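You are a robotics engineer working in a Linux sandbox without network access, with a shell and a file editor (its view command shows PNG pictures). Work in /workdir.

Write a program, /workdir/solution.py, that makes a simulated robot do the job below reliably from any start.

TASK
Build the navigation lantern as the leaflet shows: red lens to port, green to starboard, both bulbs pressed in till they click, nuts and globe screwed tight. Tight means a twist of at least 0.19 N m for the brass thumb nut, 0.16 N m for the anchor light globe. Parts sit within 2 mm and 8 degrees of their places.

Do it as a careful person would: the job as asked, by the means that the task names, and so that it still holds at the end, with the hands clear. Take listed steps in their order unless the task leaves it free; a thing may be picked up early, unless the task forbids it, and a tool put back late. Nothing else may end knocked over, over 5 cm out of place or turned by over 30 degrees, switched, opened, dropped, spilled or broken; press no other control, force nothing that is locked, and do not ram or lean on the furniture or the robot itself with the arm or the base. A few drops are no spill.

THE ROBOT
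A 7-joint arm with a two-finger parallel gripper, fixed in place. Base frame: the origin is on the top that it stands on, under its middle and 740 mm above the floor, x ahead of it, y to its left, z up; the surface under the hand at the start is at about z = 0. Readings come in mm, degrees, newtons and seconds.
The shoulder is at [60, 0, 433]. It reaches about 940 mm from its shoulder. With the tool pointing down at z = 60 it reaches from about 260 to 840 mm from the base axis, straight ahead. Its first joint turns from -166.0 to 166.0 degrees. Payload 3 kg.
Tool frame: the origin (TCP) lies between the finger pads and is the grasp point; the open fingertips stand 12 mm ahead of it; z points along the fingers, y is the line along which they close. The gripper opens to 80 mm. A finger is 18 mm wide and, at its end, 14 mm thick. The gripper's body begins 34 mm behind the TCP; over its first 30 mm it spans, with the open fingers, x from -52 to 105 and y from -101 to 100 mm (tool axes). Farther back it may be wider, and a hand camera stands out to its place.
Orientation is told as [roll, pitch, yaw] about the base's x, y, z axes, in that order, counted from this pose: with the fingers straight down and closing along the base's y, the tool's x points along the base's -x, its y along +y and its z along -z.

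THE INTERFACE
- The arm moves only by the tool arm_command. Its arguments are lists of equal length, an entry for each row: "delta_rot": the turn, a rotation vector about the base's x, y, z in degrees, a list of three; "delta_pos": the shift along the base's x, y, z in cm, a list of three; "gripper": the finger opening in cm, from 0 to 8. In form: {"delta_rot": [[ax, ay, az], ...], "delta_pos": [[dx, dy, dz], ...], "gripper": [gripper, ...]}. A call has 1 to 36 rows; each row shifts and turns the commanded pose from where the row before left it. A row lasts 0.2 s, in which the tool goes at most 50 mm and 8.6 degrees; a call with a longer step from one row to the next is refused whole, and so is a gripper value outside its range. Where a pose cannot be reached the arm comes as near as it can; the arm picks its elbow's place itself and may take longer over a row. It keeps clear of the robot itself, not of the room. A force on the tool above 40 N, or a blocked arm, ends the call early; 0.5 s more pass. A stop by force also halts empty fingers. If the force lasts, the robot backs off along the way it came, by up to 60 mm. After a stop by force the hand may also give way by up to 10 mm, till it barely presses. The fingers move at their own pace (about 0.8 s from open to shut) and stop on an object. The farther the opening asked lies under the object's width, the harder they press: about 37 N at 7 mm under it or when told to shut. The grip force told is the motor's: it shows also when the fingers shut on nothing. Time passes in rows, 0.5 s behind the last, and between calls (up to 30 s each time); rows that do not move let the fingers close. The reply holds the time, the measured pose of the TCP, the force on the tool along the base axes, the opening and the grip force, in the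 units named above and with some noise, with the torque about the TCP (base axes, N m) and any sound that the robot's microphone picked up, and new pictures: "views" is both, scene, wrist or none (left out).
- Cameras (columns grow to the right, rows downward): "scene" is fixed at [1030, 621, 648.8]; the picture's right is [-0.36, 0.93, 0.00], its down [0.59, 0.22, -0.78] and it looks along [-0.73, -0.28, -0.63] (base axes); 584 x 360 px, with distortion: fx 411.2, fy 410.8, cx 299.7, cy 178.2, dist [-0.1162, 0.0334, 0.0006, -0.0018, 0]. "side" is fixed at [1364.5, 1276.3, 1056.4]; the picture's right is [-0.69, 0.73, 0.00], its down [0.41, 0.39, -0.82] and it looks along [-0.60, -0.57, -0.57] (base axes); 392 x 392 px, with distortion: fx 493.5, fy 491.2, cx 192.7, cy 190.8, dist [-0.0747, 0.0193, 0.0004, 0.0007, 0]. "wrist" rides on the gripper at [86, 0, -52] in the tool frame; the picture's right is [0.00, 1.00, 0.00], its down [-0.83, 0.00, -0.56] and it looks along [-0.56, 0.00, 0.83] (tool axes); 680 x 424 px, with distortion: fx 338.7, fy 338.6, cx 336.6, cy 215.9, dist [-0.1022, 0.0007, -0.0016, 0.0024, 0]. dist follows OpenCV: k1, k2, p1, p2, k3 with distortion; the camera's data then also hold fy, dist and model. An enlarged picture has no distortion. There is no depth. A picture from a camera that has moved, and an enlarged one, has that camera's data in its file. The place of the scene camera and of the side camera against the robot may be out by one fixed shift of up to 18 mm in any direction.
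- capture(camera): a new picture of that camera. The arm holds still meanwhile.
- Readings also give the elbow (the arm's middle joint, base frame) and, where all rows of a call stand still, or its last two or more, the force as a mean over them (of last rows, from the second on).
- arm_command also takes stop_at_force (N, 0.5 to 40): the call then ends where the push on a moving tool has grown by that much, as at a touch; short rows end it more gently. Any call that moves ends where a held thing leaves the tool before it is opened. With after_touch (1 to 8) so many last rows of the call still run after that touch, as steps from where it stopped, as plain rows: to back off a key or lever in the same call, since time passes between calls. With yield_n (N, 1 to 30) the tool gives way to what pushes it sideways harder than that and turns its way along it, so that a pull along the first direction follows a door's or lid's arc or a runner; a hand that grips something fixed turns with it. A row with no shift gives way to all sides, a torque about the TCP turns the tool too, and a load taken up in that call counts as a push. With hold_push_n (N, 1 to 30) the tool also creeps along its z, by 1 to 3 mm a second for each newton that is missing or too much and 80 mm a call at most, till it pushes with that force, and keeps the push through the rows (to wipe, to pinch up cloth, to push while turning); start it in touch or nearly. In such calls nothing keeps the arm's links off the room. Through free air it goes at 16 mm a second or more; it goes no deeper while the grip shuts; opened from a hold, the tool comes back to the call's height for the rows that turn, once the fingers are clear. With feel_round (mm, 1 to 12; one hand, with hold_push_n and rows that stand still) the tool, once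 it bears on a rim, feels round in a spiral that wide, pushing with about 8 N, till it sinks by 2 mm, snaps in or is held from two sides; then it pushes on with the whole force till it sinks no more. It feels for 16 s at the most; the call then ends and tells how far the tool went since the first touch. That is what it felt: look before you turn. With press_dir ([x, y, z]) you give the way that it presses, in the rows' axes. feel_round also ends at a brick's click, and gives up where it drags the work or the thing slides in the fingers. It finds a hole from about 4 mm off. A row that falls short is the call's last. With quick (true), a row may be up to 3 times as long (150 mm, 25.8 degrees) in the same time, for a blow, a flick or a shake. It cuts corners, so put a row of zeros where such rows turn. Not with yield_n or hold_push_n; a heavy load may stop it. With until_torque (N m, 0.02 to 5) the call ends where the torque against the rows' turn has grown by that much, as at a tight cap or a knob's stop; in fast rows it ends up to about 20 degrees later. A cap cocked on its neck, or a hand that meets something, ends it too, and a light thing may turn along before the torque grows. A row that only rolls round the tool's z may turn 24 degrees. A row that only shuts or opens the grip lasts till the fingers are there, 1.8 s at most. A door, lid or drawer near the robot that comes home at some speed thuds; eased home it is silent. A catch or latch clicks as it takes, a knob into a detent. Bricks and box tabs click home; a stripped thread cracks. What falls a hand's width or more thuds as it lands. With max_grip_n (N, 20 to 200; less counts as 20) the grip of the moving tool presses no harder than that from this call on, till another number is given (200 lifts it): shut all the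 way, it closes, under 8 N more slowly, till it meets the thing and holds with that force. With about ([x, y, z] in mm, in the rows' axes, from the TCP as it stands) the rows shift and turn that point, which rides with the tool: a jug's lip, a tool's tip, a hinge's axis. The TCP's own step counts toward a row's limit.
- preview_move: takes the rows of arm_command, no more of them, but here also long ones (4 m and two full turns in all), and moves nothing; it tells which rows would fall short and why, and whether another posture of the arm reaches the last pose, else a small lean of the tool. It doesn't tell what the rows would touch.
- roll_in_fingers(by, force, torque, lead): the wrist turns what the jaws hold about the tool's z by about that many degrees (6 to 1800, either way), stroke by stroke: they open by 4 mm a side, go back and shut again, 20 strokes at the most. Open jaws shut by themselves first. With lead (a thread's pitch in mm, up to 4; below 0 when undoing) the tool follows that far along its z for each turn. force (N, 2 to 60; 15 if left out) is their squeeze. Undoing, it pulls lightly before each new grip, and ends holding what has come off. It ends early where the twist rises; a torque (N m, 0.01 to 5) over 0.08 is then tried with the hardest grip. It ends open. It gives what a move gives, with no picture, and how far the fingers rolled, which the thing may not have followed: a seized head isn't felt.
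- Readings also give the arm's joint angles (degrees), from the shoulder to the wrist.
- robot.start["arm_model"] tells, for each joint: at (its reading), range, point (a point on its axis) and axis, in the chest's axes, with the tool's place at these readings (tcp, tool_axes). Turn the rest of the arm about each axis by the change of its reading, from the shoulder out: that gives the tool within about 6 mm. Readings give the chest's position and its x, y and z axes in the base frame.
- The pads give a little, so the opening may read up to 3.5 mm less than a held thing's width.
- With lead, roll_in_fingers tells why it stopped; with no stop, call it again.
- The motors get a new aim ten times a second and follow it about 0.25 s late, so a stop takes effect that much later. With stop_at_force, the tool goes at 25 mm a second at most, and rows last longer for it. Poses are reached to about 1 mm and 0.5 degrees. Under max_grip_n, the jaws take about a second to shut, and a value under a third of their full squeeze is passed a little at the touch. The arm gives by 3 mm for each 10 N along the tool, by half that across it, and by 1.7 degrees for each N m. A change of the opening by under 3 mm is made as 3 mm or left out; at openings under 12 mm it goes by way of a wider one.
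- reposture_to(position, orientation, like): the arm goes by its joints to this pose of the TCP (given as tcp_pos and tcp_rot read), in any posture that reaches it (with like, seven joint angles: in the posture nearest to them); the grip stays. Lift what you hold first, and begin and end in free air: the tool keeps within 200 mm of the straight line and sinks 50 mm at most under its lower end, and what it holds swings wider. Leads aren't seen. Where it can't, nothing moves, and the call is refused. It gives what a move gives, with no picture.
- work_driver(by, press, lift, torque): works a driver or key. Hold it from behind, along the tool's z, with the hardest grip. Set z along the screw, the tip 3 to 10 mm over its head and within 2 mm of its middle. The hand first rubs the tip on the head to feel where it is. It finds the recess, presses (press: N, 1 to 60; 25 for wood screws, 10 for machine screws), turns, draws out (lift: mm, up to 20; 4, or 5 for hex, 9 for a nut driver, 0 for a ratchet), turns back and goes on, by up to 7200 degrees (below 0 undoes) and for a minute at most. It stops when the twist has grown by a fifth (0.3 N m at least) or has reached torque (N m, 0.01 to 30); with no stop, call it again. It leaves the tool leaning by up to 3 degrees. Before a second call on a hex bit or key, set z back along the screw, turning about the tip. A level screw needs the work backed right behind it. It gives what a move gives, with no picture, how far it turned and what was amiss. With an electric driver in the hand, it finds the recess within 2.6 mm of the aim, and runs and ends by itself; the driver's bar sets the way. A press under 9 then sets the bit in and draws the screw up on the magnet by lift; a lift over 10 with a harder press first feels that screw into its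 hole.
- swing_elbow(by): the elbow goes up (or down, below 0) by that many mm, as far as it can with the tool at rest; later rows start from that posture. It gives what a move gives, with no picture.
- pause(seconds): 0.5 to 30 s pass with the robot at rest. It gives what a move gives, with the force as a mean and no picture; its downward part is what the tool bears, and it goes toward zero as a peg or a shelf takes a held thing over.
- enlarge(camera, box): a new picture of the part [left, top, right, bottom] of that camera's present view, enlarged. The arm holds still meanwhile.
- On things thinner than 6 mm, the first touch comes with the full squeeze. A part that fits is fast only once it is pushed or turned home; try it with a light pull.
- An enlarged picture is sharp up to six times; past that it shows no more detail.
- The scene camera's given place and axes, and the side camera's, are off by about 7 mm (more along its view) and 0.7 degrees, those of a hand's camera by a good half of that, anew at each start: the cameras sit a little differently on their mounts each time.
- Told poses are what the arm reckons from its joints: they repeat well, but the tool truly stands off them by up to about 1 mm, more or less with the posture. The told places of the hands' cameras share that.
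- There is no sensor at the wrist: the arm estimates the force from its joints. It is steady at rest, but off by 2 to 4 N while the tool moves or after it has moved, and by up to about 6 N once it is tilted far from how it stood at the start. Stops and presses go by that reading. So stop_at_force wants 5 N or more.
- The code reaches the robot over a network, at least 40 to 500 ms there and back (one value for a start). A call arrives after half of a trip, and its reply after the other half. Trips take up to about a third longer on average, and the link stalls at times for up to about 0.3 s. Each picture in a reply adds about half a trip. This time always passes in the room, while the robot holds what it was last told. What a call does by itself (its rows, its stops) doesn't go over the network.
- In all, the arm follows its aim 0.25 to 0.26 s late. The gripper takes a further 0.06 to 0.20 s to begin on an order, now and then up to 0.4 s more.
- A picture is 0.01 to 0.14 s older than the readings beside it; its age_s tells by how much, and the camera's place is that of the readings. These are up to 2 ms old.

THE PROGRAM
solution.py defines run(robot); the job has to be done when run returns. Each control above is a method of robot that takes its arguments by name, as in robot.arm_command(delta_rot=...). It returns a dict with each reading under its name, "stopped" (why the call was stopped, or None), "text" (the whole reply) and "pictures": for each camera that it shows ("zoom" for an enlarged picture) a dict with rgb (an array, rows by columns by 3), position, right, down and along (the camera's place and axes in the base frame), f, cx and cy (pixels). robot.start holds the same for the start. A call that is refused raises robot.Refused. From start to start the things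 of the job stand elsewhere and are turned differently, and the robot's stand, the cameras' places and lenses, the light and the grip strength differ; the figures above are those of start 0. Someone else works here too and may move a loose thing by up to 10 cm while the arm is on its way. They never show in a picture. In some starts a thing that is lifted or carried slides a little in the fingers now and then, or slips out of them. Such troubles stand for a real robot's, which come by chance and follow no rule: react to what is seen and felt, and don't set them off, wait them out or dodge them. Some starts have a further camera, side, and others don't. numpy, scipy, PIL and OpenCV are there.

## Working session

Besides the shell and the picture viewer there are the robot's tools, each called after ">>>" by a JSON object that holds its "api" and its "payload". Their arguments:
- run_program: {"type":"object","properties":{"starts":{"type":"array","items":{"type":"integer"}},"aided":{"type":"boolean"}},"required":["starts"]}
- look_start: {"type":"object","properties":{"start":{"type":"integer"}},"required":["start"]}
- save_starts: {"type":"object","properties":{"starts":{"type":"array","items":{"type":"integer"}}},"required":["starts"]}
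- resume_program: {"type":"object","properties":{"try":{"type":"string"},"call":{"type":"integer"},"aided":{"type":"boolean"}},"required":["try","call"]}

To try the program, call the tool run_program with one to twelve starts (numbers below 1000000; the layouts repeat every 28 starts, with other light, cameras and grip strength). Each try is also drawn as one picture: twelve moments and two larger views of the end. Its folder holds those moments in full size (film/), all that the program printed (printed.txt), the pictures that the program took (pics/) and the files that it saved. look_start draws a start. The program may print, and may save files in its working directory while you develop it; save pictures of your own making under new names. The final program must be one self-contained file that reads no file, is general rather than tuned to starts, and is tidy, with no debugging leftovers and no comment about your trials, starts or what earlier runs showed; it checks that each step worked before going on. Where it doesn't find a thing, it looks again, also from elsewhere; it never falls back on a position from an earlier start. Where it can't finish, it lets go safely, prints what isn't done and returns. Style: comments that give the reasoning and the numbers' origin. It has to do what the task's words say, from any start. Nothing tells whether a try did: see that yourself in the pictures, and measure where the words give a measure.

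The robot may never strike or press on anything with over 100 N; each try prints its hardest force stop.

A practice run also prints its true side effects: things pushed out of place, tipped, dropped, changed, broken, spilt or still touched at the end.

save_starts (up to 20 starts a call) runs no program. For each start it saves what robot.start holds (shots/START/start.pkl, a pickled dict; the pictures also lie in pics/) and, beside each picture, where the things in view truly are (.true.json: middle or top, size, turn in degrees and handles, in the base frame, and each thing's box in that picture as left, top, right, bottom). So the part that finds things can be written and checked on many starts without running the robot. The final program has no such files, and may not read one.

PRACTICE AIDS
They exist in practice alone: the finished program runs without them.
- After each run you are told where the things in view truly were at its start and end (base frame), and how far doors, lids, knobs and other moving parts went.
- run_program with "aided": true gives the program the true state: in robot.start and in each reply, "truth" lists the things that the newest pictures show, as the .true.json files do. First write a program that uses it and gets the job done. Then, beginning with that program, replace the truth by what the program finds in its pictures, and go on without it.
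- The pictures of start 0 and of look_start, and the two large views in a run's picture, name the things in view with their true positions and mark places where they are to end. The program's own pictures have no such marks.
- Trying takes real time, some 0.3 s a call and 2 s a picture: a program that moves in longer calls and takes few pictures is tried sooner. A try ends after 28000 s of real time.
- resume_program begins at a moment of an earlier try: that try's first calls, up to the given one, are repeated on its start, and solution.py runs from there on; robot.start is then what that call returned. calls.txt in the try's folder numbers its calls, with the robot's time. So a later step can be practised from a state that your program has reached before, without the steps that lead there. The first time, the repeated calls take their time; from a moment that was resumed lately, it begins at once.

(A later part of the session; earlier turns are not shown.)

```bash
cd /workdir && cat src/60_bench.py src/70_hand.py
```

```text
# ---------------------------------------------------------------------------------------------
# Getting about and looking
# ---------------------------------------------------------------------------------------------

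class Part:
    """A part of the kit at pose T, with the scan that showed it and how sharply."""

    def __init__(self, kind, T, scan=None, sharp=0.0):
        self.kind, self.T, self.scan, self.sharp = kind, T, scan, sharp

    def middle(self):
        return carry(self.T, self.kind.shape.middle)


def about(point, v):
    """The small motion v with its turn about this point."""
    return pose(point) @ twist(v) @ pose(-np.asarray(point))


def around(point, radius):
    return point + radius * np.vstack([np.eye(3), -np.eye(3)])


# From CLOSE a picture shows the 10 cm round a part that it may have been moved by; from WIDE, half
# of the board. The SWEEP's places (foot's frame) cover the board and the table round it.
CLOSE, WIDE = 190, 320
SWEEP = [(-40, 280), (-30, -270), (-170, 90), (110, 0), (-170, -110), (-250, 320), (-250, -320),
         (100, 340), (100, -340)]


class Bench:
    """What is known of the table, with the means to move over it and to look at it."""

    def __init__(self, robot):
        self.robot, self.arm = robot, Arm(robot)
        self.chain = self.arm.chain
        self.wide = View(robot.start["pictures"]["wrist"])
        self.on_tool = inv(self.arm.tool) @ self.wide.told
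        self.mount = pose()  # how the hand's camera truly sits, against its told place
        self.foot = self.leaflet = self.khaki = self.lost = None
        self.loose, self.mounted = [], []
        self.failed = []  # tool poses in which a part could not be taken

    def lantern(self):
        """The foot and all that is on it by now, as shapes with their poses."""
        return ([(s, self.foot) for s in (FOOT, POSTS, PEDESTAL)]
                + [(p.kind.shape, p.T) for p in self.mounted])

    def furniture(self):
        return [(BASKET, self.foot), (STAND, pose()), self.leaflet]

    def ground(self, without=(), more=()):
        things = [(s, self.foot) for s in (BOARD_BLOCK, PLATE_BLOCK, HOLDERS, SOCKET)]
        things += [(p.kind.shape, p.T) for p in self.loose if p not in without]
        return Ground(self.foot, [carry(T, s.triangles)
                                  for s, T in [*things, *self.lantern(), *self.furniture(), *more]])

    def travel(self, T, q, ground, load=None):
        arm = self.arm
        # In rows the arm picks its own posture, so the way across is checked again after them.
        for _ in range(4):
            up, arrive, down = find_way(self.chain, ground, [arm.aim, T], [arm.joints, q],
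                                        arm.width, load)
            if len(up) == 1:
                if arm.jump(down[0], arrive) and arm.along(down):
                    return
                break
            if not (arm.along(up) or arm.short):
                break
        raise Trouble(f"stopped on the way: {arm.stopped}")

    def look(self, points=None):
        """An enlarged picture from the hand, of all that it sees or round these points."""
        box = np.r_[0, 0, self.wide.size]
        if points is not None:
            uv = self.wide.pixels(carry(inv(self.arm.tool @ self.on_tool @ self.mount), points))
            half = self.wide.size / 2 * np.clip((np.ptp(uv, axis=0) / self.wide.size).max(), 0.2, 1)
            middle = np.clip((uv.min(0) + uv.max(0)) / 2, half, self.wide.size - half)
            box = np.r_[middle - half, middle + half]
        self.arm.note(self.robot.pause(seconds=0.5))
        reply = self.robot.enlarge(camera="wrist", box=box.round().astype(int).tolist())
        return self.seen(reply["pictures"]["zoom"])

    def seen(self, picture):
        """The view in a picture from the hand, placed by the tool's reading at rest.

        The picture's own axes are finer than that reading, but its place is a millimetre off it.
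        """
        view = View(picture, self.arm.width)
        view.tool = pose(self.arm.tool[:3, 3], (view.told @ inv(self.on_tool))[:3, :3])
        view.told = view.tool @ self.on_tool
        view.camera = view.told @ self.mount
        return view

    def look_at(self, target, distance, ground, leans=(0, 15, 34), unlike=(), radius=None):
        """Aims the camera at the target from the handiest side that differs from earlier views."""
        camera = self.on_tool @ self.mount
        turns = [turn(Z, yaw) @ FINGERS_DOWN @ turn(Y, lean) @ turn(X, roll)
                 for yaw in range(0, 360, 15) for lean in leans for roll in (0, -20, 20)]
        T = np.array([pose(target - R @ carry(camera, [0, 0, distance]), R) for R in turns])
        cost, q = rate(self.chain, ground, raised(T, -20), 80)
        q, room = self.chain.solve(T, q)
        eyes = (T @ camera)[:, :3, 3]
        sight = target + unit(eyes - target)[:, None] * np.arange(45, distance, 5)[:, None]
        cost += 6 * (ground.height(sight, 14) > sight[..., 2]).any(1)
        cost += np.abs(q - self.arm.joints).max(1) / 60 + np.where(room > 2, 0, np.inf)
        for view in unlike:
            cost += 5 * np.maximum(0, T[:, :3, 1] @ view.tool[:3, 1])
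        if cost.min() == np.inf:
            if distance > 600:
                raise Trouble("no place from which to look there")
            return self.look_at(target, distance + 70, ground, (0, 15, 34), unlike, radius)
        self.travel(T[cost.argmin()], q[cost.argmin()], ground)
        self.open_wide()
        return self.look(radius and around(target, radius))

    def open_wide(self):
        if self.arm.opening < 80:
            self.arm.grip(80)

    def hand_in(self, view):
        """The fingers as something that hides what lies behind them."""
        return fingers(view.width), view.tool

    def sighting(self, view, shape, place, blockers=()):
        """A shape at pose place(x) in a view, behind the fingers and these shapes."""
        back = inv(view.camera)
        return Sighting(view, shape, lambda x: back @ place(x),
                        [(s, back @ T) for s, T in [self.hand_in(view), *blockers]])

    def fit(self, views, shape, T, spread, reach, blockers=(), prior=None):
        """A shape's pose near T in these views, and the share of its outline that they bear out.

        spread is in the base's axes. The pose is as the first view has it: in another posture
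        the arm errs otherwise, by about a millimetre.
        """
        middle = carry(T, shape.middle)
        sightings = [self.sighting(v, shape, lambda x, i=i: shifted(
            about(middle, x[:6]) @ T, x[3 + 3 * i:6 + 3 * i] * (i > 0)), blockers)
            for i, v in enumerate(views)]
        x = settle(sightings, np.r_[spread, np.ones(3 * len(views) - 3)], reach,
                   prior=prior and (lambda x: prior(about(middle, x[:6]) @ T)))
        seen = sum(s.seen for s in sightings)
        return about(middle, x[:6]) @ T, sum(s.support * s.seen for s in sightings) / max(seen, 60)

    # ----- The things that stay where they are -----

    def calibrate(self, views, reach, pads=False):
        """Finds the foot and the camera's true seat on the hand together, from several sides.

        The far plate alone leaves a shift of the camera open against a turn; the near pads settle it.
        """
        foot = self.foot

        def place(x, k):
            there = shifted(foot @ twist(x[6:12]), x[12 + 3 * k:15 + 3 * k])
            return views[k].camera @ inv(views[k].told @ twist(x[:6])) @ there

        sightings = [self.sighting(v, shape, lambda x, k=k: place(x, k), self.lantern())
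                     for k, v in enumerate(views) for shape in (PLATE, LABELS)]
        faces = [(PAD_FACES, inv(self.on_tool @ self.mount))]
        sightings += [Sighting(v, PADS, lambda x: inv(self.on_tool @ twist(x[:6])), faces, 1, 80)
                      for v in views if pads]
        # The camera is off by about 4 mm and 0.4 degrees, the foot stands flat on the table, and
        # the arm errs by some tenths of a millimetre from view to view.
        spread = np.r_[5, 5, 5, 0.6, 0.6, 0.6, 20, 20, 0.7, 0.001, 0.001, 5, [0.3] * 3 * len(views)]
        x = settle(sightings, spread, reach, np.r_[untwist(self.mount), 0 * spread[6:]],
                   lambda x: np.array([(foot @ twist(x[6:12]))[2, 3] / 0.5]))
        self.mount, self.foot = twist(x[:6]), foot @ twist(x[6:12])
        for v in views:
            v.camera = v.told @ self.mount
        return np.average([s.support for s in sightings], weights=[s.seen + 1 for s in sightings])

    def foot_in(self, view, blockers=()):
        """The foot's pose as this view has it: aiming by that takes the arm's own error out."""
        sightings = [self.sighting(view, shape, lambda x: self.foot @ twist(x),
                                   [*self.lantern(), *blockers]) for shape in (PLATE, LABELS)]
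        return self.foot @ twist(settle(sightings, [1, 1, 0.7, 0.1, 0.1, 0.2], 2.5))

    def first_look(self):
        """Finds the foot from above all that stands on the table; gives the view."""
        arm, views = self.arm, []
        pictures = list(self.robot.start["pictures"].values())
        for tries in range(5):
            score, self.foot = max((find_foot(View(p)) for p in pictures), key=lambda f: f[0])
            # The foot itself scores 0.7 and more; anything else stays under 0.6.
            if score < 0.65:
                # Perhaps the arm hides it: look at the table a side at a time.
                self.foot = pose(turn(Z, heading(arm.tool[:3, 3]) + 50 * (-1) ** tries * (tries + 1))
                                 @ [480, 0, 0])
            ceiling = Ground(self.foot, [carry(self.foot, Shape(
                block(-520, 480, -720, 720, 0, LEAFLET_TOP + 5)).triangles)])
            views.append(self.look_at(carry(self.foot, [60, 0, 20]), 500, ceiling, (15, 34), views))
            score, foot = find_foot(views[-1])
            if score > 0.65:
                self.foot = foot
                if self.calibrate(views[-1:], 14) > 0.6:
                    return views[-1]
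            pictures = list(self.robot.capture(camera="scene")["pictures"].values())
        raise Trouble("the lantern's foot is nowhere to be seen")

    def orient(self):
        """Measures the foot, the camera's seat and the leaflet, and lists the loose parts."""
        views = [self.first_look()]

        def unsurveyed():
            # The leaflet stands just off the board's bow edge, up to 60 mm to either side.
            self.leaflet = leaflet_room(60), self.foot @ pose([BOARD[1] + 14, 0, 0])
            return self.ground(more=[(Shape(block(*BOARD, 0, TALLEST)), self.foot)])

        for leans, distance in (((34,), 260), ((0,), 220), ((0,), 220), ((0,), 220)):
            views.append(self.look_at(carry(self.foot, [0, 0, 30]), distance, unsurveyed(), leans,
                                      views[1:]))
            self.calibrate(views, 10)
        if self.calibrate(views[1:], 4, pads=True) < 0.7:
            raise Trouble("the pictures of the foot don't agree")
        views[0].camera = views[0].told @ self.mount
        for x, y in SWEEP[:2]:
            views.append(self.look_at(carry(self.foot, [x, y, 20]), WIDE, unsurveyed(), (15, 34)))
        self.find_leaflet(views)
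        for view in views[:0:-1]:
            self.notice(view)

    def find_leaflet(self, views):
        fits = []
        for side in (-45, -15, 15, 45):
            guess = self.foot @ pose([BOARD[1] + 30, side, 0])
            sightings = [self.sighting(v, LEAFLET, lambda x: guess @ twist(x), self.lantern())
                         for v in views]
            x = settle(sightings, [8, 20, 0.3, 0.05, 0.05, 3], 20)
            fits.append((np.average([s.support for s in sightings],
                                    weights=[s.seen + 1 for s in sightings]), guess @ twist(x)))
        support, T = max(fits, key=lambda f: f[0])
        if support > 0.8:
            self.leaflet = leaflet_room(3), T

    # ----- The loose parts -----

    def lay(self, kind, T, views, blockers):
        """Fits a part that rests on the table. Only on uneven ground can it lean."""
        spin = 0.01 if kind.turned and abs(T[2, 2]) > 0.9 else 8
        back, eye, middle = inv(self.foot), views[0].camera[:3, 3], carry(T, kind.shape.middle)
        sunk = level_at(*carry(back, middle)[:2]) - carry(back @ T, kind.shape.corners)[:, 2].min()
        flat = shifted(T, (middle - eye) * sunk / (middle - eye)[2])
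        best = self.fit(views, kind.shape, flat, [4, 4, 0.3, 0.05, 0.05, spin], 5, blockers)
        cloud = carry(back @ best[0], kind.cloud)
        if best[1] < 0.85 and (np.ptp(level_at(*cloud.T[:2])) or (clearances(cloud) < 4).sum() > 1):
            leaning = self.fit(views, kind.shape, best[0], [5, 5, 5, 10, 10, spin], 8, blockers,
                               lambda U: clearances(carry(back @ U, kind.cloud)).min(keepdims=True))
            if leaning[1] > best[1] + 0.1:
                return leaning[0], leaning[1] - 0.05
        return best

    def identify(self, scan, patch, former):
        """The part that a patch shows, or None. former are the parts that were thereabouts."""
        guesses = scan.guesses(patch)
        usual = {g.kind: g for g in guesses[::-1] if not g.kind.oddness(g.T)}
        blockers = self.lantern() + [(p.kind.shape, p.T) for p in self.loose]
        blockers += [(s, raised(self.foot, -1)) for s in (PLATE_BLOCK, HOLDERS)]
        best = (0, None)
        for i, guess in enumerate(guesses):
            kind = guess.kind
            if guess.gain < 0.5 * guesses[0].gain or i > 3 and usual.get(kind) is not guess:
                continue
            T, support = self.lay(kind, guess.T, [scan.view], blockers)
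            match = scan.match(kind, T, 0, scan.evidence(kind, scan.left))
            score = support + match.purity + match.gain / max(guesses[0].gain, 1) / 2
            # One view can mistake a standing part for a lying one; two can't.
            for earlier in [p.scan for p in former if p.scan
                            and np.linalg.norm(p.middle() - carry(T, kind.shape.middle)) < 50][:1]:
                then = earlier.match(kind, T, 3)
                if then.purity > 0.4 and then.seen > 0.3:
                    both = self.lay(kind, T, [scan.view, earlier.view], blockers)
                    if both[1] > max(0.7, support - 0.15):
                        T, score = both[0], score + (both[1] + then.purity - 1) / 2
            score -= 0.2 * kind.oddness(T)
            if score > best[0] and support > 0.65 and match.purity > 0.45:
                best = (score, Part(kind, kind.levelled(T), scan, scan.sharpness(match)))
        return best[1]

    def notice(self, view, afresh=None, hiding=()):
        """Brings the list of loose parts up to date with a view; gives those found anew in it."""
        scan = Scan(view, self.foot, [self.hand_in(view), *self.lantern(), *self.furniture(),
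< truncated lines 284-329 >
...art and part.kind is kind else self.lost
            found = [p for p in self.notice(view, part) if p.kind is kind and p.sharp > 0.9
                     and np.linalg.norm(p.middle() - place) < 120]
            if part and found:
                self.lost = None
                return min(found, key=lambda p: np.linalg.norm(p.middle() - place))
        raise Trouble(f"no {kind.name} is to be seen")
# ---------------------------------------------------------------------------------------------
# Taking parts, carrying them and putting them in
# ---------------------------------------------------------------------------------------------

GRIP = 30  # N: enough to push a part home, and short of the full squeeze
TOUCH = 8  # N: twice what the force reading errs while the arm moves


def apart(A, B, point=(0, 0, 0)):
    """How far two poses carry a point apart, and by how many degrees they differ."""
    return np.linalg.norm(carry(A, point) - carry(B, point)), np.linalg.norm(rotvec(inv(A) @ B))


def near(A, B, mm, degrees, point=(0, 0, 0)):
    return np.less(apart(A, B, point), (mm, degrees)).all()


class Hand(Bench):
    """Moves parts. held is the part in the fingers, with its pose in the tool's frame as last
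    seen; gripped is that pose as it was taken, or where it has slid to since.

    A planner takes the ground, a kind, its pose and the possible picks, and gives a carry or None.
    """

    def __init__(self, robot):
        super().__init__(robot)
        self.held, self.gripped, self.held_width = None, None, 0.0

    def toward(self, seats):
        return lambda ground, kind, T, picks: choose_carry(self.chain, ground, self.foot, kind, T,
                                                           seats, picks)

    def away_from(self, point, distance):
        def planner(ground, kind, T, picks):
            spots, cost = free_spots(self.chain, ground, self.foot, carry(T, kind.shape.middle))
            cost = cost + 10 * (np.linalg.norm((spots - point)[:, :2], axis=1) < distance)
            return next((option for rest in range(len(kind.rests)) for option in
                         set_downs(self.chain, ground, kind, picks, rest, spots, cost)), None)
        return planner

    def plan(self, part, planner, without=()):
        """A carry for a loose part, by a square grasp if there is one, and not one that failed."""
        ground = self.ground([part, *without])
        for askew in ((), (-7, 7, -15, 15, -30, 30, -45, 45)):
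            picks = [p for p in list_picks(self.chain, ground, part.kind, part.T, askew)
                     if not any(near(part.T @ p.reach, T, 8, 10) for T in self.failed)]
            plan = picks and planner(ground, part.kind, part.T, picks)
            if plan:
                return plan
        return None

    def rise(self, by=HOVER):
        """Goes straight up, or as far as the arm can."""
        arm = self.arm
        if not (arm.along(column(self.chain, arm.aim, arm.joints)[0][:int(by / 15) + 1], 20)
                or arm.short):
            raise Trouble(f"stopped on the way up: {arm.stopped}")

    def sink(self, T, q, slow, force=TOUCH):
        """Comes straight down to T, slowly for the last few mm; False if it touched on the way."""
        arm = self.arm
        way = [U for U in column(self.chain, T, q)[0][:0:-1]
               if T[2, 3] + slow < U[2, 3] < arm.aim[2, 3] - 5]
        # The arm stops a quarter of a second late: at 1.5 mm a row that adds only 6 N.
        poses = arm.legs([arm.aim, *way, raised(T, slow)], 5) + arm.between(raised(T, slow), T, 1.5)
        return arm.follow(poses, stop_at_force=force)

    def approach(self, part, planner, plan):
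        """Brings the hand over a part and looks again; gives the part and the carry for it."""
        kind = part.kind
        for _ in range(4):
            self.failed.append(part.T @ plan.reach)
            self.travel(*above(self.chain, self.failed[-1], plan.pick_q, HOVER), self.ground())
            self.failed.pop()
            self.open_wide()
            former, self.lost = part, part.middle()
            found = self.notice(self.look(around(former.middle(), kind.shape.radius + 25)), former)
            if former in self.loose:
                return former, plan
            found = [p for p in found if p.kind is kind]
            if not found:
                break
            part = min(found, key=lambda p: np.linalg.norm(p.middle() - former.middle()))
            if kind.turned:
                part.T = part.T @ pose(R=turn(Z, heading((inv(part.T) @ former.T)[:3, 0])))
            if near(part.T, former.T, 3, 6, kind.shape.middle):
                return part, plan
            part.T = kind.levelled(part.T)
            plan = self.plan(part, planner)
            if plan is None:
                break
        raise Trouble(f"the {kind.name} is no longer as it was seen")

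    def grasp(self, part, plan):
        """Comes down on a part from above, and shuts the fingers on it."""
        arm, reach = self.arm, part.T @ plan.reach
        arm.grip(plan.opening)
        self.sink(raised(reach, -1.5 * plan.touch), plan.pick_q, 6 if plan.touch else 1)
        if arm.tool[2, 3] - reach[2, 3] > 3 or arm.short:
            raise Trouble(f"the hand was stopped on its way down to the {part.kind.name}")
        arm.grip(0, max_grip_n=GRIP)
        if abs(arm.width - plan.width) > 3:
            arm.grip(plan.opening)
            raise Trouble(f"the fingers did not shut on the {part.kind.name}")
        # The pads centre the part and square it, but along them it stays where it stood.
        missed = untwist(inv(reach) @ arm.tool) * (1, 0, 1, 0, 1, 0)
        self.gripped, self.held_width = inv(plan.grasp @ twist(missed)), arm.width
        self.held = Part(part.kind, self.gripped)

    def take(self, part, planner, plan):
        """Grips a loose part and lifts it; gives the carry."""
        part, plan = self.approach(part, planner, plan)
        self.failed.append(part.T @ plan.reach)
        self.grasp(part, plan)
        self.failed.pop()
        self.loose.remove(part)
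        self.lost = None
        self.rise()
        return plan

    def holding(self):
        return self.held is not None and self.arm.width > max(2, 0.6 * self.held_width)

    def still_held(self):
        if not self.holding():
            raise Trouble(f"the {self.held.kind.name} has left the fingers")

    def inspect(self):
        """Measures how the held part sits in the fingers."""
        self.still_held()
        shape = self.held.kind.shape
        view = self.look(around(carry(self.arm.tool @ self.held.T, shape.middle), shape.radius + 5))

        def fit(start, spread, reach):
            sighting = self.sighting(view, shape, lambda x: view.nearer(
                view.tool @ twist(x[:6]) @ start, shape, x[6]), self.lantern())
            x = settle([sighting], spread, reach)
            return twist(x[:6]) @ start, sighting.support * min(1, sighting.seen / 60)

        # One picture tells little of depth, so the part is taken to be within about half a
        # millimetre of where it was gripped, unless it is clearly seen to have slid or swung.
        T, support = fit(self.gripped, [0.7, 0.7, 0.4, 0.5, 1, 1.5, 1.5], 3)
        if support < 0.8 or not near(T, self.gripped, 1.8, 2.5, shape.middle):
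            down = -view.tool[2, :3] * (1, 0, 1)
            starts = [pose(down * by, turn(Y, swing)) @ self.gripped for by in (0, 4, 8)
                      for swing in range(-24, 25, 12) if support < 0.8]
            fits = [fit(start, [2, 0.7, 3, 1, 5, 3, 1], 4) for start in [self.gripped, *starts]]
            slid = max(fits, key=lambda f: f[1] + 0.12 * (f is fits[0]))
            if slid[1] > max(0.7, support - 0.05):
                T, support = slid
                self.gripped = T
        if support > 0.55:
            self.held.T = T
        return support

    def replan(self, planner):
        """A carry for the held part as it sits in the fingers now."""
        kind, grasp = self.held.kind, inv(self.held.T)
        final = kind.fits(grasp, self.held_width)
        pick = Carry(0, grasp, grasp, 0, self.held_width, False, self.arm.joints, final)
        state = self.ground(), kind, self.arm.aim @ self.held.T, [pick]
        plan = planner(*state) or self.away_from(self.foot[:3, 3], 0)(*state)
        if plan is None:
            raise Trouble(f"no place to put the {kind.name} down")
        return plan

    def bring(self, planner, plan):
        """Carries the held part over its target; gives the carry as it stands by then."""
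        kind, ground = self.held.kind, self.ground()
        self.inspect()
        for _ in range(4):
            if plan is None or not near(inv(plan.grasp), self.held.T, 4, 6):
                plan = self.replan(planner)
            # Its lower end stays 14 mm over all that is near its way down.
            cloud = carry(plan.target, kind.cloud)
            rise = ground.height(cloud, 14).max() + 14 - cloud[:, 2].min()
            self.travel(*above(self.chain, plan.put, plan.put_q, max(rise, 30)), ground,
                        carry(self.held.T, kind.cloud[::4]))
            self.inspect()
            if near(inv(plan.grasp), self.held.T, 4, 6):
                return plan
        raise Trouble(f"the {kind.name} keeps sliding in the fingers")

    def let_go(self):
        self.arm.grip(release_for(self.held_width))
        self.held = None

    def set_down(self, plan):
        """Lowers the held part till it touches the board, and leaves it there."""
        arm, kind = self.arm, self.held.kind
        upright = plan.target[2, 2] > 0.9
        tool = plan.target @ inv(self.held.T) if upright else raised(plan.put, -2 * TIP_GAP)
        self.sink(raised(tool, -4), plan.put_q, 9, 6)
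        self.still_held()
        if arm.tool[2, 3] - tool[2, 3] > 5:
            raise Trouble(f"the {kind.name} met something above the board")
        self.let_go()
        self.loose.append(Part(kind, plan.target))
        self.rise()

    def make_room(self, part, planner):
        """Sets aside the neighbour that keeps the hand from a part, the tallest first."""
        others = [p for p in self.loose if 0 < np.linalg.norm(p.middle() - part.middle()) < 230]
        others.sort(key=lambda p: -p.middle()[2])
        aside = self.away_from(part.middle(), 230)
        for other in others if self.plan(part, planner, others) else []:
            plan = self.plan(other, aside)
            if plan and (other is others[-1] or self.plan(part, planner, [other])):
                return self.set_down(self.bring(aside, self.take(other, aside, plan)))
        self.failed.append(pose(part.middle()))
        raise Trouble(f"the hand can't get at the {part.kind.name}")

    def fetch(self, kind, seats):
        """Brings a part of this kind over one of the seats, held so that it can go in."""
        planner = self.toward(seats)
        for _ in range(7):
            part = self.find(kind)
            plan = self.plan(part, planner)
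            if plan is None:
                self.make_room(part, planner)
                continue
            plan = self.bring(planner, self.take(part, planner, plan))
            if plan.final:
                return plan
            self.set_down(plan)
        raise Trouble(f"the {kind.name} never came to stand where it can be taken")

    def steer(self, T):
        """Comes down to T till the arm reads it within 0.3 mm sideways; gives the aim's offset.

        The joints stick a little, and come to rest otherwise after each small move up and down.
        """
        arm, offset = self.arm, np.zeros(3)
        for _ in range(4):
            miss = (arm.tool - T)[:3, 3] * (1, 1, 0)
            if np.linalg.norm(miss) < 0.3:
                break
            offset -= 0.5 * miss
            arm.follow([shifted(T, offset + 4 * Z), shifted(T, offset + 2 * Z), shifted(T, offset)])
        return offset

    def lower(self, tool, entry, home, feel):
        """Comes down toward a pose, feeling round where it meets the rim; True if it got in."""
        arm, felt = self.arm, not feel
        over = raised(tool, entry + 3)
        if arm.line(over, 5, stop_at_force=TOUCH):
            arm.line(shifted(tool, self.steer(over) - 3 * Z), 1.5, stop_at_force=TOUCH)
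        for _ in range(3):
            self.still_held()
            height = arm.tool[2, 3] - tool[2, 3]
            if height < home and felt or height > entry + 4:
                break
            arm.follow([arm.aim] * 2, hold_push_n=TOUCH, feel_round=2.5)
            felt = felt or "sank" in (arm.stopped or "")
            if arm.tool[2, 3] - tool[2, 3] > max(home, height - 1.5):
                break
        return felt and arm.tool[2, 3] - tool[2, 3] < home

    def put_in(self, plan, entry, home, feel=False):
        """Lowers the held part into its seat; gives the tool's pose for the part fully home.

        The part meets the seat's rim entry mm above that pose, and is in when under home mm.
        With feel, it has to be felt held from the sides as well.
        """
        arm, kind, top, aside = self.arm, self.held.kind, self.arm.aim[2, 3], np.zeros(3)
        bottom = kind.shape.corners[kind.shape.corners[:, 2] < 0.1]
        for _ in range(5):
            foot = self.foot_in(self.look(), [(kind.shape, arm.tool @ self.held.T)])
            seat = foot @ inv(self.foot) @ plan.target
            tool = shifted(seat @ inv(self.held.T), aside)
            arm.line(raised(tool, top - tool[2, 3]))
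            got_in = self.lower(tool, entry, home, feel)
            # With one end on the rim a part swings in the fingers and the hand sinks all the same.
            self.inspect()
            T = arm.tool @ self.held.T
            if got_in and carry(inv(seat) @ T, bottom)[:, 2].max() < home + 1.5:
                return raised(arm.tool, (seat - T)[2, 3])
            # It leans away from the end that is caught, and that is the way it has to go.
            lean = T[:3, 2] * (1, 1, 0)
            aside += 0.7 * unit(lean) * (np.linalg.norm(lean) > 0.03)
            arm.line(raised(arm.aim, top - arm.aim[2, 3]), 10)
            self.inspect()
        raise Trouble(f"the {kind.name} does not go into its place")

    def recover(self):
        """After a trouble: frees the hand, and sets down what it still holds."""
        arm = self.arm
        if self.held and not self.holding():
            self.held, self.lost = None, np.r_[arm.tool[:2, 3], 20]
        if not self.held and arm.opening == 0:
            arm.grip(release_for(arm.width))
        if arm.aim[2, 3] < STUD_TOP + HOVER:
            self.rise()
        if self.held:
            self.notice(self.look(), hiding=[(self.held.kind.shape, arm.tool @ self.held.T)])
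            aside = self.away_from(arm.tool[:3, 3], 50)
            self.set_down(self.bring(aside, None))

    def withdraw(self):
        self.recover()
        self.rise(150)
```

```bash
cd /workdir && cat src/80_job.py src/90_run.py
```

```text
# ---------------------------------------------------------------------------------------------
# The leaflet's steps
# ---------------------------------------------------------------------------------------------

NUT_PITCH, GLOBE_PITCH = 1.0, 3.0
# The task asks for 0.19 and 0.16 N m; the torque reading wavers by about 0.06 N m.
NUT_TWIST, GLOBE_TWIST = 0.25, 0.35
# The seventh joint turns from -209 to 119 degrees: a stroke uses most of that.
WRIST_MIDDLE, STROKE = -45.0, 280.0


def any_way_round(T):
    return [T @ pose(R=turn(Z, a)) for a in range(0, 360, 15)]


class Job(Hand):
    """Seats are given in the foot's frame. fresh is the part let go of in the present step."""

    def __init__(self, robot):
        super().__init__(robot)
        self.fresh = self.regrip = None

    def attempt(self, action, *arguments):
        """Does something, and after a trouble clears up and begins it again."""
        self.fresh = None
        for tries in range(6):
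            try:
                if tries:
                    self.recover()
                action(*arguments)
                return True
            except (Trouble, self.robot.Refused) as trouble:
                print("Trouble:", trouble)
        return False

    def leave(self, plan):
        """Lets go of a part that is in its seat, and counts it to the lantern."""
        self.fresh, grasp = Part(self.held.kind, plan.target), inv(self.held.T)
        self.regrip = plan._replace(reach=grasp, grasp=grasp, touch=False, pick_q=plan.put_q,
                                    opening=release_for(self.held_width))
        self.mounted.append(self.fresh)
        self.let_go()
        self.rise(45)

    def over(self, point, unlike):
        """Goes 30 mm above a point on the lantern, turned away from some poses.

        Gives the pose in which the fingers point straight down at it.
        """
        T = np.array(any_way_round(pose(carry(self.foot, point), FINGERS_DOWN)))
        q, room = self.chain.solve(T)
        cost = abs(q - self.arm.joints).max(1) + 100 * np.maximum(0, 5 - room)
        for U in unlike:
            cost += 400 * (T[:, :3, 0] @ U[:3, 0] > 0)
        self.travel(*above(self.chain, T[cost.argmin()], q[cost.argmin()], 30), self.ground())
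        self.open_wide()
        return T[cost.argmin()]

    def measure(self, name, point, fit):
        """What fit() finds from over a point of the lantern, from a side where it shows well.

        Also gives how the hand is turned there, with the fingers straight down.
        """
        sides = []
        for _ in range(3):
            sides.append(self.over(point, sides))
            support, found = fit()
            if support > 0.6:
                return found, sides[-1][:3, :3]
        if self.fresh:
            self.mounted.remove(self.fresh)
            self.fresh, self.lost = None, self.fresh.middle()
        raise Trouble(f"the {name} is not to be seen in its place")

    def pose_of(self, part):
        """Looks at a part on the lantern; gives its true pose, and how the hand is turned."""
        shape = part.kind.shape
        bottom = shape.middle * (1, 1, 0)
        others = [(s, T) for s, T in self.lantern() if T is not part.T]

        def fit():
            view, fits = self.look(around(part.middle(), shape.radius + 12)), []
            for high in (0, 4, 8):
                sighting = self.sighting(view, shape, lambda x: view.nearer(
                    part.T @ about(bottom, x[:6]), shape, x[6]), others)
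                x = settle([sighting], [0.5, 0.5, 8, 3, 3, 1, 1.5], 3, high * np.eye(7)[2])
                fits.append((sighting.support * min(1, sighting.seen / 60),
                             part.T @ about(bottom, x[:6])))
            return max(fits, key=lambda f: f[0])

        top = carry(inv(self.foot) @ part.T, bottom + (shape.corners[:, 2].max() + 10) * Z)
        return self.measure(part.kind.name, top, fit)

    def slot_in(self, kind, seat, entry):
        """Sets in a part that only stands in its seat; one that stays high is set in afresh."""
        if not self.fresh:
            plan = self.fetch(kind, self.foot @ seat[None])
            self.put_in(plan, entry, 1.8)
            self.leave(plan)
        # The task allows 2 mm and 8 degrees. A screen has 3 degrees of play in its slot.
        for tries in range(3):
            T, plan = self.pose_of(self.fresh)[0], self.regrip
            if (T - self.fresh.T)[2, 3] < 1.5 + 0.3 * tries and angle(T[:3, 2], Z) < 6:
                return
            self.travel(*above(self.chain, T @ plan.reach, plan.pick_q, 45), self.ground())
            self.grasp(Part(kind, T), plan)
            self.mounted.remove(self.fresh)
            self.fresh = None
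            self.rise(45)
            self.inspect()
            self.put_in(plan, entry, 1.8)
            self.leave(plan)
        raise Trouble(f"the {kind.name} does not stay down in its place")

    def press_in(self, kind, seat):
        """Sets a bulb into its socket and presses it, harder each time, till it clicks."""
        arm = self.arm
        if not self.fresh:
            plan = self.fetch(kind, self.foot @ any_way_round(seat))
            arm.sounds.clear()
            home = self.put_in(plan, 13, 8)
            for force in (24, 30, 37):
                if "snap" in arm.sounds:
                    break
                # The arm gives by 0.3 mm to the newton: the aim has to lie that far under the seat.
                arm.line(raised(home, -0.3 * force - 3), 1, stop_at_force=force,
                         max_grip_n=force + 8)
                if not arm.stopped:
                    arm.line(raised(arm.tool, 0.3 * arm.force[2]))
                self.still_held()
            if "snap" not in arm.sounds:
                raise Trouble(f"the {kind.name} does not click")
            self.leave(plan)

    # ----- The nuts and the globe -----

    def nut_gap(self, stud):
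        """How far a nut stands above a level deck, and the tool's pose for turning it.

        A nut that is turned too far tips the deck, and its gap is below zero.
        """
        # From 17 mm over the deck the pads cover the knurl all the way down the stud.
        point = stud[:3, 3] + (DECK_TOP + 17) * Z

        def fit():
            foot, fits = self.foot_in(self.look()), []
            view = self.look(np.vstack([around(carry(foot @ stud, [0, 0, STUD_TOP]), 25),
                                        around(carry(foot, [0, 0, DECK_SEAT]), 45)]))

            # The unknowns: the foot's error (3), the deck's pose (6), the gap, the nut's size.
            def deck(x):
                # It tips about the lenses' edge, so its middle rises by 0.7 mm to the degree.
                rise = 0.7 * np.linalg.norm(x[6:8])
                return foot @ pose(x[:3] + (DECK_SEAT + rise) * Z) @ twist(x[3:9])

            def nut(x):
                return view.nearer(foot @ pose(x[:3] + (DECK_TOP + x[9]) * Z) @ stud, NUT, x[10])

            for gap in (0, 2.5, 5, 7.5):
                x = gap * np.eye(11)[9]
                sightings = [self.sighting(view, DECK, deck, [(NUT, nut(x))]),
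                             self.sighting(view, NUT, nut)]
                x = settle(sightings, [0.3, 0.3, 0.3, 0.3, 0.3, 0.2, 1.5, 1.5, 0.4, 20, 3], 3, x)
                lug = (inv(foot @ pose(x[:3])) @ deck(x) @ stud)[2, 3] - DECK_SEAT
                gap = x[9] if lug > -0.3 else min(x[9], lug)
                fits.append((sightings[1].support, (gap, carry(foot, point + x[:3]))))
            return max(fits, key=lambda f: f[0])

        (gap, place), R = self.measure("nut", point, fit)
        return gap, pose(place, R)

    def stroke(self, T, by, grip, **options):
        """Winds the open hand back, grips the nut, bears down by its lead, turns it and opens.

        Gives why the turn was stopped, or None.
        """
        def rolled(start, by):
            # A row that only rolls may turn 24 degrees.
            n = int(abs(by) / 23) + 1
            return [start @ pose(R=turn(Z, by * k / n)) for k in range(n + 1)]

        arm, opening = self.arm, self.arm.opening
        wind = rolled(pose(T[:3, 3], arm.aim[:3, :3]), WRIST_MIDDLE - by / 2 - arm.joints[6])
        if arm.follow(wind + wind[-1:], [opening] * len(wind) + [0], max_grip_n=grip):
            arm.follow(rolled(raised(arm.aim, -NUT_PITCH * by / 360), by), **options)
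        stopped = arm.stopped
        arm.grip(opening)
        return stopped

    def turn_nut(self, T, by, grip):
        """Lowers the open fingers round a nut, and turns it by so many degrees."""
        self.arm.grip(34)
        if not self.arm.line(T, 5, stop_at_force=TOUCH):
            raise Trouble("the fingers don't get round the nut")
        count = int(abs(by) / STROKE) + 1
        for _ in range(count):
            if self.stroke(T, by / count, grip):
                raise Trouble("the hand was stopped while it turned the nut")

    def put_nut(self, stud):
        """Puts a nut on and spins it down to half a millimetre over the deck.

        The studs stand outside the lenses that bear the deck: one nut tightened alone would tip it.
        """
        if not self.fresh:
            plan = self.fetch(THUMB_NUT, self.foot @ any_way_round(raised(stud, DECK_TOP)))
            self.put_in(plan, 11, 10, feel=True)
            self.leave(plan)
        for _ in range(5):
            gap, T = self.nut_gap(stud)
            if -0.2 < gap < 1:
                return
            # A long way is cut a little short, since the thread may catch early.
            self.turn_nut(T, (gap - 0.5 - 0.1 * max(gap, 0)) * 360 / NUT_PITCH, 20)
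        raise Trouble("the nut does not run down its stud")

    def tighten_nut(self, stud):
        """Turns a nut on till the fingers slip on its knurl, then measures the twist.

        At this grip they slip at 0.3 to 0.4 N m, which is a surer limit than the torque reading.
        """
        gap, T = self.nut_gap(stud)
        # The deck and the lenses take up about 200 degrees before the nut is tight.
        self.turn_nut(T, max(gap, 0) * 360 / NUT_PITCH + 270, 34)
        if not any("torque" in (self.stroke(T, STROKE, 34, until_torque=NUT_TWIST) or "")
                   for _ in range(4)):
            raise Trouble("the nut does not get tight")

    def put_globe(self):
        """Puts the globe on and turns it till it is down and the twist has risen twice running."""
        arm, firm = self.arm, False
        if not self.fresh:
            plan = self.fetch(ANCHOR_GLOBE, self.foot @ any_way_round(pose([0, 0, DECK_TOP])))
            self.put_in(plan, 13, 11, feel=True)
            self.leave(plan)
        for _ in range(4):
            T, R = self.pose_of(self.fresh)
            gap = (T - self.fresh.T)[2, 3]
            if firm and gap < 2.5:
                return
            arm.grip(64, max_grip_n=200)
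            if not arm.line(pose(carry(T, [0, 0, 45]), R), 5, stop_at_force=TOUCH):
                raise Trouble("the fingers don't get round the globe")
            firm = all(arm.tighten(by, GLOBE_PITCH, GLOBE_TWIST)
                       for by in (360 * max(gap, 0) / GLOBE_PITCH + 360, 180))
        raise Trouble("the globe does not get tight")

    def steps(self):
        """What the leaflet shows, in its order."""
        def lens(bearing):
            return pose([0, 0, FLOOR], turn(Z, bearing))

        places, rim = ("bow", "port", "starboard"), RIM - FLOOR
        yield "find the lantern's foot and its parts", self.orient
        yield "press the large bulb in", self.press_in, LARGE_BULB, pose([0, 0, FLOOR])
        yield "set the port screen in", self.slot_in, LIGHT_SCREEN, SLOTS[1], rim
        yield "set the starboard screen in", self.slot_in, LIGHT_SCREEN, SLOTS[2], rim
        yield "set the red lens in to port", self.slot_in, RED_LENS, lens(SECTOR / 2), rim
        yield "set the green lens in to starboard", self.slot_in, GREEN_LENS, lens(-SECTOR / 2), rim
        yield "set the stern lens in", self.slot_in, STERN_LENS, lens(180), rim
        yield "put the deck on", self.slot_in, LANTERN_DECK, pose([0, 0, DECK_SEAT]), 16
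        for place, stud in zip(places, STUDS):
            yield f"put the {place} nut on", self.put_nut, stud
        for again in ("", " again, as the deck has settled"):
            for place, stud in zip(places, STUDS):
                yield f"tighten the {place} nut{again}", self.tighten_nut, stud
        yield "press the small bulb in", self.press_in, SMALL_BULB, pose([0, 0, DECK_TOP])
        yield "screw the globe on", self.put_globe
def run(robot):
    job = Job(robot)
    steps = list(job.steps())
    while steps and job.attempt(*steps[0][1:]):
        print("Done:", steps.pop(0)[0])
    if steps:
        print("Not done:", "; ".join(step[0] for step in steps))
    job.attempt(job.withdraw)
```

```bash
cd /workdir && sed -n 280,335p src/60_bench.py && cat src/35_kinds.py && cat tmp/hooks.py | head -150
```

```text
    def notice(self, view, afresh=None, hiding=()):
        """Brings the list of loose parts up to date with a view; gives those found anew in it."""
        scan = Scan(view, self.foot, [self.hand_in(view), *self.lantern(), *self.furniture(),
                                      *hiding], self.khaki)
        self.khaki, doubted, found = scan.khaki, {}, []
        for part in self.loose[:]:
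            match = scan.match(part.kind, part.T, 4)
            if match.seen > 0.5 and (part is afresh or match.purity < 0.4
                                     or scan.sharpness(match) > 1.3 * part.sharp):
                self.loose.remove(part)
                doubted[part] = match.purity
            else:
                scan.explain(part.kind, part.T)
        for patch in scan.patches():
            part = self.identify(scan, patch, doubted)
            if part:
                found.append(part)
                self.loose.append(part)
                scan.explain(part.kind, part.T)
            else:
                scan.left &= ~patch
        # What still shows its colour, though no shape fitted it, stays on the list as it was.
        self.loose += [part for part, purity in doubted.items() if purity > 0.4 and all(
            np.linalg.norm(part.middle() - p.middle()) > 30 for p in found)]
        return found

    def find(self, kind):
        """A loose part of this kind, seen just now from close by; last, one that gave trouble."""
        visits = []
        for _ in range(18):
            def nearest(parts):
                return sorted(parts, key=lambda p: np.linalg.norm(p.middle() - self.arm.tool[:3, 3])
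                              + 500 * sum(np.linalg.norm(p.middle() - T[:3, 3]) < 30 for T in self.failed))

            # Where it was seen, where it was lost, what could be mistaken for it, and all over.
            places = [(p.middle(), CLOSE, 3, p) for p in nearest(self.loose) if p.kind is kind]
            places += [(self.lost, WIDE, 2, None)] * (self.lost is not None)
            places += [(p.middle(), CLOSE, 1, p) for p in nearest(self.loose)
                       if p.kind is not kind and p.kind.colours[0] == kind.colours[0] and p.sharp < 1]
            places += [(carry(self.foot, [x, y, 20]), WIDE, 1, None) for x, y in SWEEP]
            earlier = [[view for there, far, view in visits
                        if far == distance and np.linalg.norm(there - place) < 30]
                       for place, distance, _, _ in places]
            k = np.argmin([len(views) // place[2] for views, place in zip(earlier, places)])
            place, distance, _, part = places[k]
            view = self.look_at(place, distance, self.ground(), unlike=earlier[k],
                                radius=part and 100)
            visits.append((place, distance, view))
            self.lost = place if part and part.kind is kind else self.lost
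            found = [p for p in self.notice(view, part) if p.kind is kind and p.sharp > 0.9
                     and np.linalg.norm(p.middle() - place) < 120]
            if part and found:
                self.lost = None
                return min(found, key=lambda p: np.linalg.norm(p.middle() - place))
        raise Trouble(f"no {kind.name} is to be seen")
class Kind:
    """A kind of part: its shape, the ways it can rest and the ways the fingers can take it.

    pinches are (grasp point, closing direction, width, cost). The hand may come from any side of
    the closing direction; lean is its angle from straight above the upright part. Only grasps
    that lean by most_lean or less can put the part in its place.
    """

    def __init__(self, name, count, colours, shape, rests, pinches, most_lean, turned=False):
        self.name, self.count, self.colours = name, count, colours.split()
        self.shape, self.turned = shape, turned
        self.rests = [np.eye(3)] + rests
        found = []
        for point, closing, width, cost in pinches:
            for y in (unit(closing), -unit(closing)):
                level = abs(y[2]) < 0.5
                z = -Z if level else X
                for lean in np.arange(-180, 180, 7.5):
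                    found.append((pose(point, turn(y, lean) @ np.c_[np.cross(y, z), y, z]), width,
                                  cost, level and abs(lean) <= most_lean))
        self.grasps, self.widths, self.costs, self.final = map(np.array, zip(*found))
        self.cloud = shape.surface(2.5)

    def bite(self, G):
        """For tool poses G in the part's frame: how far to each side it reaches between the
        fingers, and how far inside the pads they first touch it (below zero: not with the pads).
        """
        G = G.astype(np.float32)
        x, y, z = ((self.cloud - G[:, None, :3, 3]) @ G[:, :3, :3]).transpose(2, 0, 1)
        between = np.where((abs(x) < 9) & (z < 12), [y, -y], -99)
        sides = between.max(2)
        inside = np.where(between > sides[..., None] - 0.7, np.minimum(9 - abs(x), 12 - abs(z)), -1)
        on_palm = ((abs(x) < 20) & (z < -31)).any(1)
        return sides, np.where(on_palm, -1, inside.max(2).min(0))

    def fits(self, G, width):
        """Whether a grasp G is close to one that can put the part in its place."""
        same = self.grasps[self.final & (abs(self.widths - width) < 3)]
        return ((np.linalg.norm(same[:, :3, 3] - G[:3, 3], axis=1) < 9)
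                & (same[:, :3, 2] @ G[:3, 2] > np.cos(np.radians(12)))).any()

    def resting(self, rest, x, y, level, yaw):
        """The pose of such a part in one of its rests, with its middle over x, y."""
        R = turn(Z, yaw) @ self.rests[rest]
        middle = R @ self.shape.middle
        return pose([x - middle[0], y - middle[1], level - (self.shape.corners @ R[2]).min()], R)

    def levelled(self, T):
        """The same pose; a round part that lies is taken to lie with its y level."""
        if self.turned and abs(T[2, 2]) < 0.9:
            return T @ pose(R=turn(Z, heading(-T[2, :3])))
        return T

    def oddness(self, T):
        """Bulbs mostly lie and the other parts stand; an odd rest needs better evidence."""
        rest = self.rest_of(T)
        return float(rest == 2 if "bulb" in self.name else rest != 0)

    def rest_of(self, T):
        return int(np.argmax([self.levelled(T)[2, :3] @ R[2] for R in self.rests]))


def round_pinches(heights, width):
    return [([0, 0, z], turn(Z, a) @ Y, width, 0.5 * k)
            for k, z in enumerate(heights) for a in range(0, 180, 15)]


def bulb_kind(name, base, body, length):
    pinches = round_pinches([length - 7], 2 * body) + [([0, 0, length / 2], Z, length, 2)]
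    return Kind(name, 1, "pale", bulb_shape(base, body, length), [ON_SIDE, ON_HEAD], pinches, 0, True)


def lens_kind(name, colour, span):
    # By the wall, with the whole finger on it, or by the two ends.
    pinches = [(turn(Z, a) @ [38, 0, 36], turn(Z, a) @ X, 4.5, abs(a) / 15)
               for a in range(-40, 41, 10) if abs(a) < span / 2 - 15]
    end = turn(Z, span / 2) @ [40, 0, 0]
    pinches += [([end[0], 0, z], Y, 2 * end[1], 2) for z in (32, 22)] + [([38, 0, 22.5], Z, 45, 2)]
    return Kind(name, 1, colour, lens_shape(span), [turn(Y, -90), ON_SIDE], pinches, 25)


ON_SIDE, ON_HEAD = turn(Y, 90), turn(Y, 180)
LARGE_BULB = bulb_kind("large bulb", 7.5, 12, 40)
SMALL_BULB = bulb_kind("small bulb", 5.5, 9.2, 38)
RED_LENS = lens_kind("red lens", "red", 93)
GREEN_LENS = lens_kind("green lens", "green", 93)
STERN_LENS = lens_kind("stern lens", "pale", 115.9)
# A fallen screen is propped up by its flange: 5.4 mm over 24 mm is 13 degrees.
LIGHT_SCREEN = Kind("screen", 2, "black", SCREEN,
                    [turn(X, 90) @ turn(Z, 13), turn(X, -90) @ turn(Z, -13), ON_SIDE],
                    [([-2.5, 0, 37], Y, 5, 0), ([0, 0, 35], X, 27, 1.5), ([0, 0, 23], X, 27, 2)], 25)
LANTERN_DECK = Kind("deck", 1, "black pale", DECK, [], round_pinches([19.5], 40), 0)
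THUMB_NUT = Kind("nut", 3, "brass", NUT, [ON_SIDE, ON_HEAD], round_pinches([15, 10, 19], 24.6), 0, True)
ANCHOR_GLOBE = Kind("globe", 1, "black pale", GLOBE, [ON_SIDE], round_pinches([45, 30], 52), 0, True)
KINDS = [LARGE_BULB, LIGHT_SCREEN, RED_LENS, GREEN_LENS, STERN_LENS, LANTERN_DECK, THUMB_NUT,
         SMALL_BULB, ANCHOR_GLOBE]
# dev hooks: logging, overlays, state save/restore
import os
def _overlay(view,items,gam=0.6):
    im=(255*(view.rgb/255.)**gam).astype(np.uint8)[...,::-1].copy()
    for shape,T in items:
        Tc=inv(view.camera)@T
        try: P,al,rim=visible_edges(view,shape,Tc,count=250)
        except Exception: continue
        for (u,v),r in zip(view.pixels(carry(Tc,P)),rim): im[int(round(v)),int(round(u))]=(0,0,255) if r else (255,255,0)
    return im
def _snap(b,name,items): cv2.imwrite('o%04d_%s.jpg'%(b.robot.n,name.replace(' ','_')),_overlay(b.last,items),[1,92])
def _wrap(cls,name):
    def deco(f):
        old=getattr(cls,name); setattr(cls,name,lambda self,*a,**k: f(old,self,*a,**k))
    return deco
def _f(v): return str(np.round(v,1).tolist()).replace(' ','')
@_wrap(Bench,'look')
def _(old,b,*a,**k): b.last=old(b,*a,**k); return b.last
@_wrap(Bench,'notice')
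def _(old,b,view,*a,**k):
    t=time.process_time(); was=list(b.loose); r=old(b,view,*a,**k); last,b.last=b.last,view
    b.robot.say('notice %.1fs'%(time.process_time()-t),['%s r%d %s s%.1f'%(p.kind.name,p.kind.rest_of(p.T),_f(p.middle()),p.sharp) for p in r],'gone',[p.kind.name for p in was if p not in b.loose])
    _snap(b,'notice%d'%(id(view)%997),[(p.kind.shape,p.T) for p in b.loose]); b.last=last; return r
@_wrap(Bench,'foot_in')
def _(old,b,view,*a):
    F=old(b,view,*a); b.robot.say('foot',np.round(untwist(inv(b.foot)@F),2)); return F
@_wrap(Hand,'plan')
def _(old,b,part,*a):
    t=time.process_time(); c=old(b,part,*a)
    b.robot.say('plan %.1fs'%(time.process_time()-t),part.kind.name,c and 'cost %.1f final %s w%.0f o%.0f T%d tilt %.0f>%.0f to %s r%d'%(c.cost,c.final,c.width,c.opening,c.touch,angle((part.T@c.reach)[:3,2],-Z),angle(c.put[:3,2],-Z),_f(c.target[:3,3]),part.kind.rest_of(c.target))); return c
@_wrap(Hand,'replan')
def _(old,b,*a):
    c=old(b,*a); b.robot.say('REPLAN',c.final,_f(c.target[:3,3])); return c
@_wrap(Hand,'inspect')
def _(old,b):
    T=b.gripped; s=old(b); b.robot.say('inhand',b.held.kind.name,'%.2f'%s,np.round(untwist(b.held.T@inv(T)),1),'w',b.arm.width,'' if T is b.gripped else 'SLID')
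    _snap(b,'hand',[(b.held.kind.shape,b.last.tool@b.held.T)]); return s
@_wrap(Hand,'lower')
def _(old,b,tool,*a):
    n=b.robot.n; r=old(b,tool,*a); F=b.arm.tool[:3,:3]; b.robot.say('lower',b.held.kind.name,r,'off',_f(F.T@(b.arm.tool-tool)[:3,3]*(1,1,-1)),'calls',b.robot.n-n); return r
@_wrap(Hand,'put_in')
def _(old,b,*a,**k):
    n=b.robot.n; T=old(b,*a,**k); b.robot.say('put_in',b.held.kind.name,'height %.1f'%(b.arm.tool-T)[2,3],'calls',b.robot.n-n); return T
@_wrap(Job,'measure')
def _(old,b,name,point,fit):
    def f():
        s,r=fit()
        if name=='nut': b.robot.say('gap %.2f sup %.2f'%(r[0],s)); _snap(b,'gap',[(NUT,pose(r[1]+(r[0]-17)*Z))])
        else:
            p=b.fresh; b.robot.say('sits',name,'%.2f'%s,np.round(np.r_[carry(inv(p.T)@r,p.kind.shape.middle)-p.kind.shape.middle,rotvec(inv(p.T)@r)],1)); _snap(b,'sits',[(p.kind.shape,r)])
        return s,r
    return old(b,name,point,f)
_print=print
def print(*a,**k):
    _print(*a,**k)
    if 'file' not in k and SPY: SPY[0].say('>>',*a)
SPY=[]
def save_state(b,k):
    pk=lambda L:[(p.kind.name,p.T,p.sharp) for p in L]
    st=dict(mount=b.mount,foot=b.foot,leaf=b.leaflet[1],khaki=b.khaki,on_tool=b.on_tool,aim=b.arm.aim,opening=b.arm.opening,loose=pk(b.loose),mounted=pk(b.mounted),call=b.robot.n,k=k,start=b.robot.start0)
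    pickle.dump(st,open('state%02d.pkl'%k,'wb')); b.robot.say('STATE',k,'call',b.robot.n)
def load_state(robot,path):
    st=pickle.load(open(path,'rb')); now=robot.start; robot.start=robot.start0=st['start']; b=Job(robot); b.arm.note(now); robot.n=st['call']; K={k.name:k for k in KINDS}
    b.mount,b.foot,b.khaki,b.on_tool,b.arm.aim,b.arm.opening=[st[k] for k in('mount','foot','khaki','on_tool','aim','opening')]; b.leaflet=leaflet_room(3),st['leaf']
    b.loose,b.mounted=[[Part(K[n],T,None,s) for n,T,s in st[x]] for x in('loose','mounted')]
    return b,st['k']
def dev_run(robot,stop=99,resume=None,skip=(),then=None):
    robot=Spy(robot); SPY.append(robot); robot.start0=dict(robot.start,pictures={'wrist':robot.start['pictures']['wrist']}) if not resume else None; t0=time.time()
    job,k=load_state(robot,resume) if resume else (Job(robot),0)
    steps=list(job.steps())
    while k<min(stop,len(steps)):
        if k not in skip:
            if not job.attempt(*steps[k][1:]): print('NOT DONE',k,steps[k][0]); break
            robot.say('DONE',k,steps[k][0],'t%.0f real %.0f'%(job.arm.reply['time'],time.time()-t0))
        k+=1; save_state(job,k)
    else: print('reached',k,'t%.0f real %.0f calls %d'%(job.arm.reply['time'],time.time()-t0,robot.n))
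    if then: then(job)
    job.attempt(job.withdraw)
```

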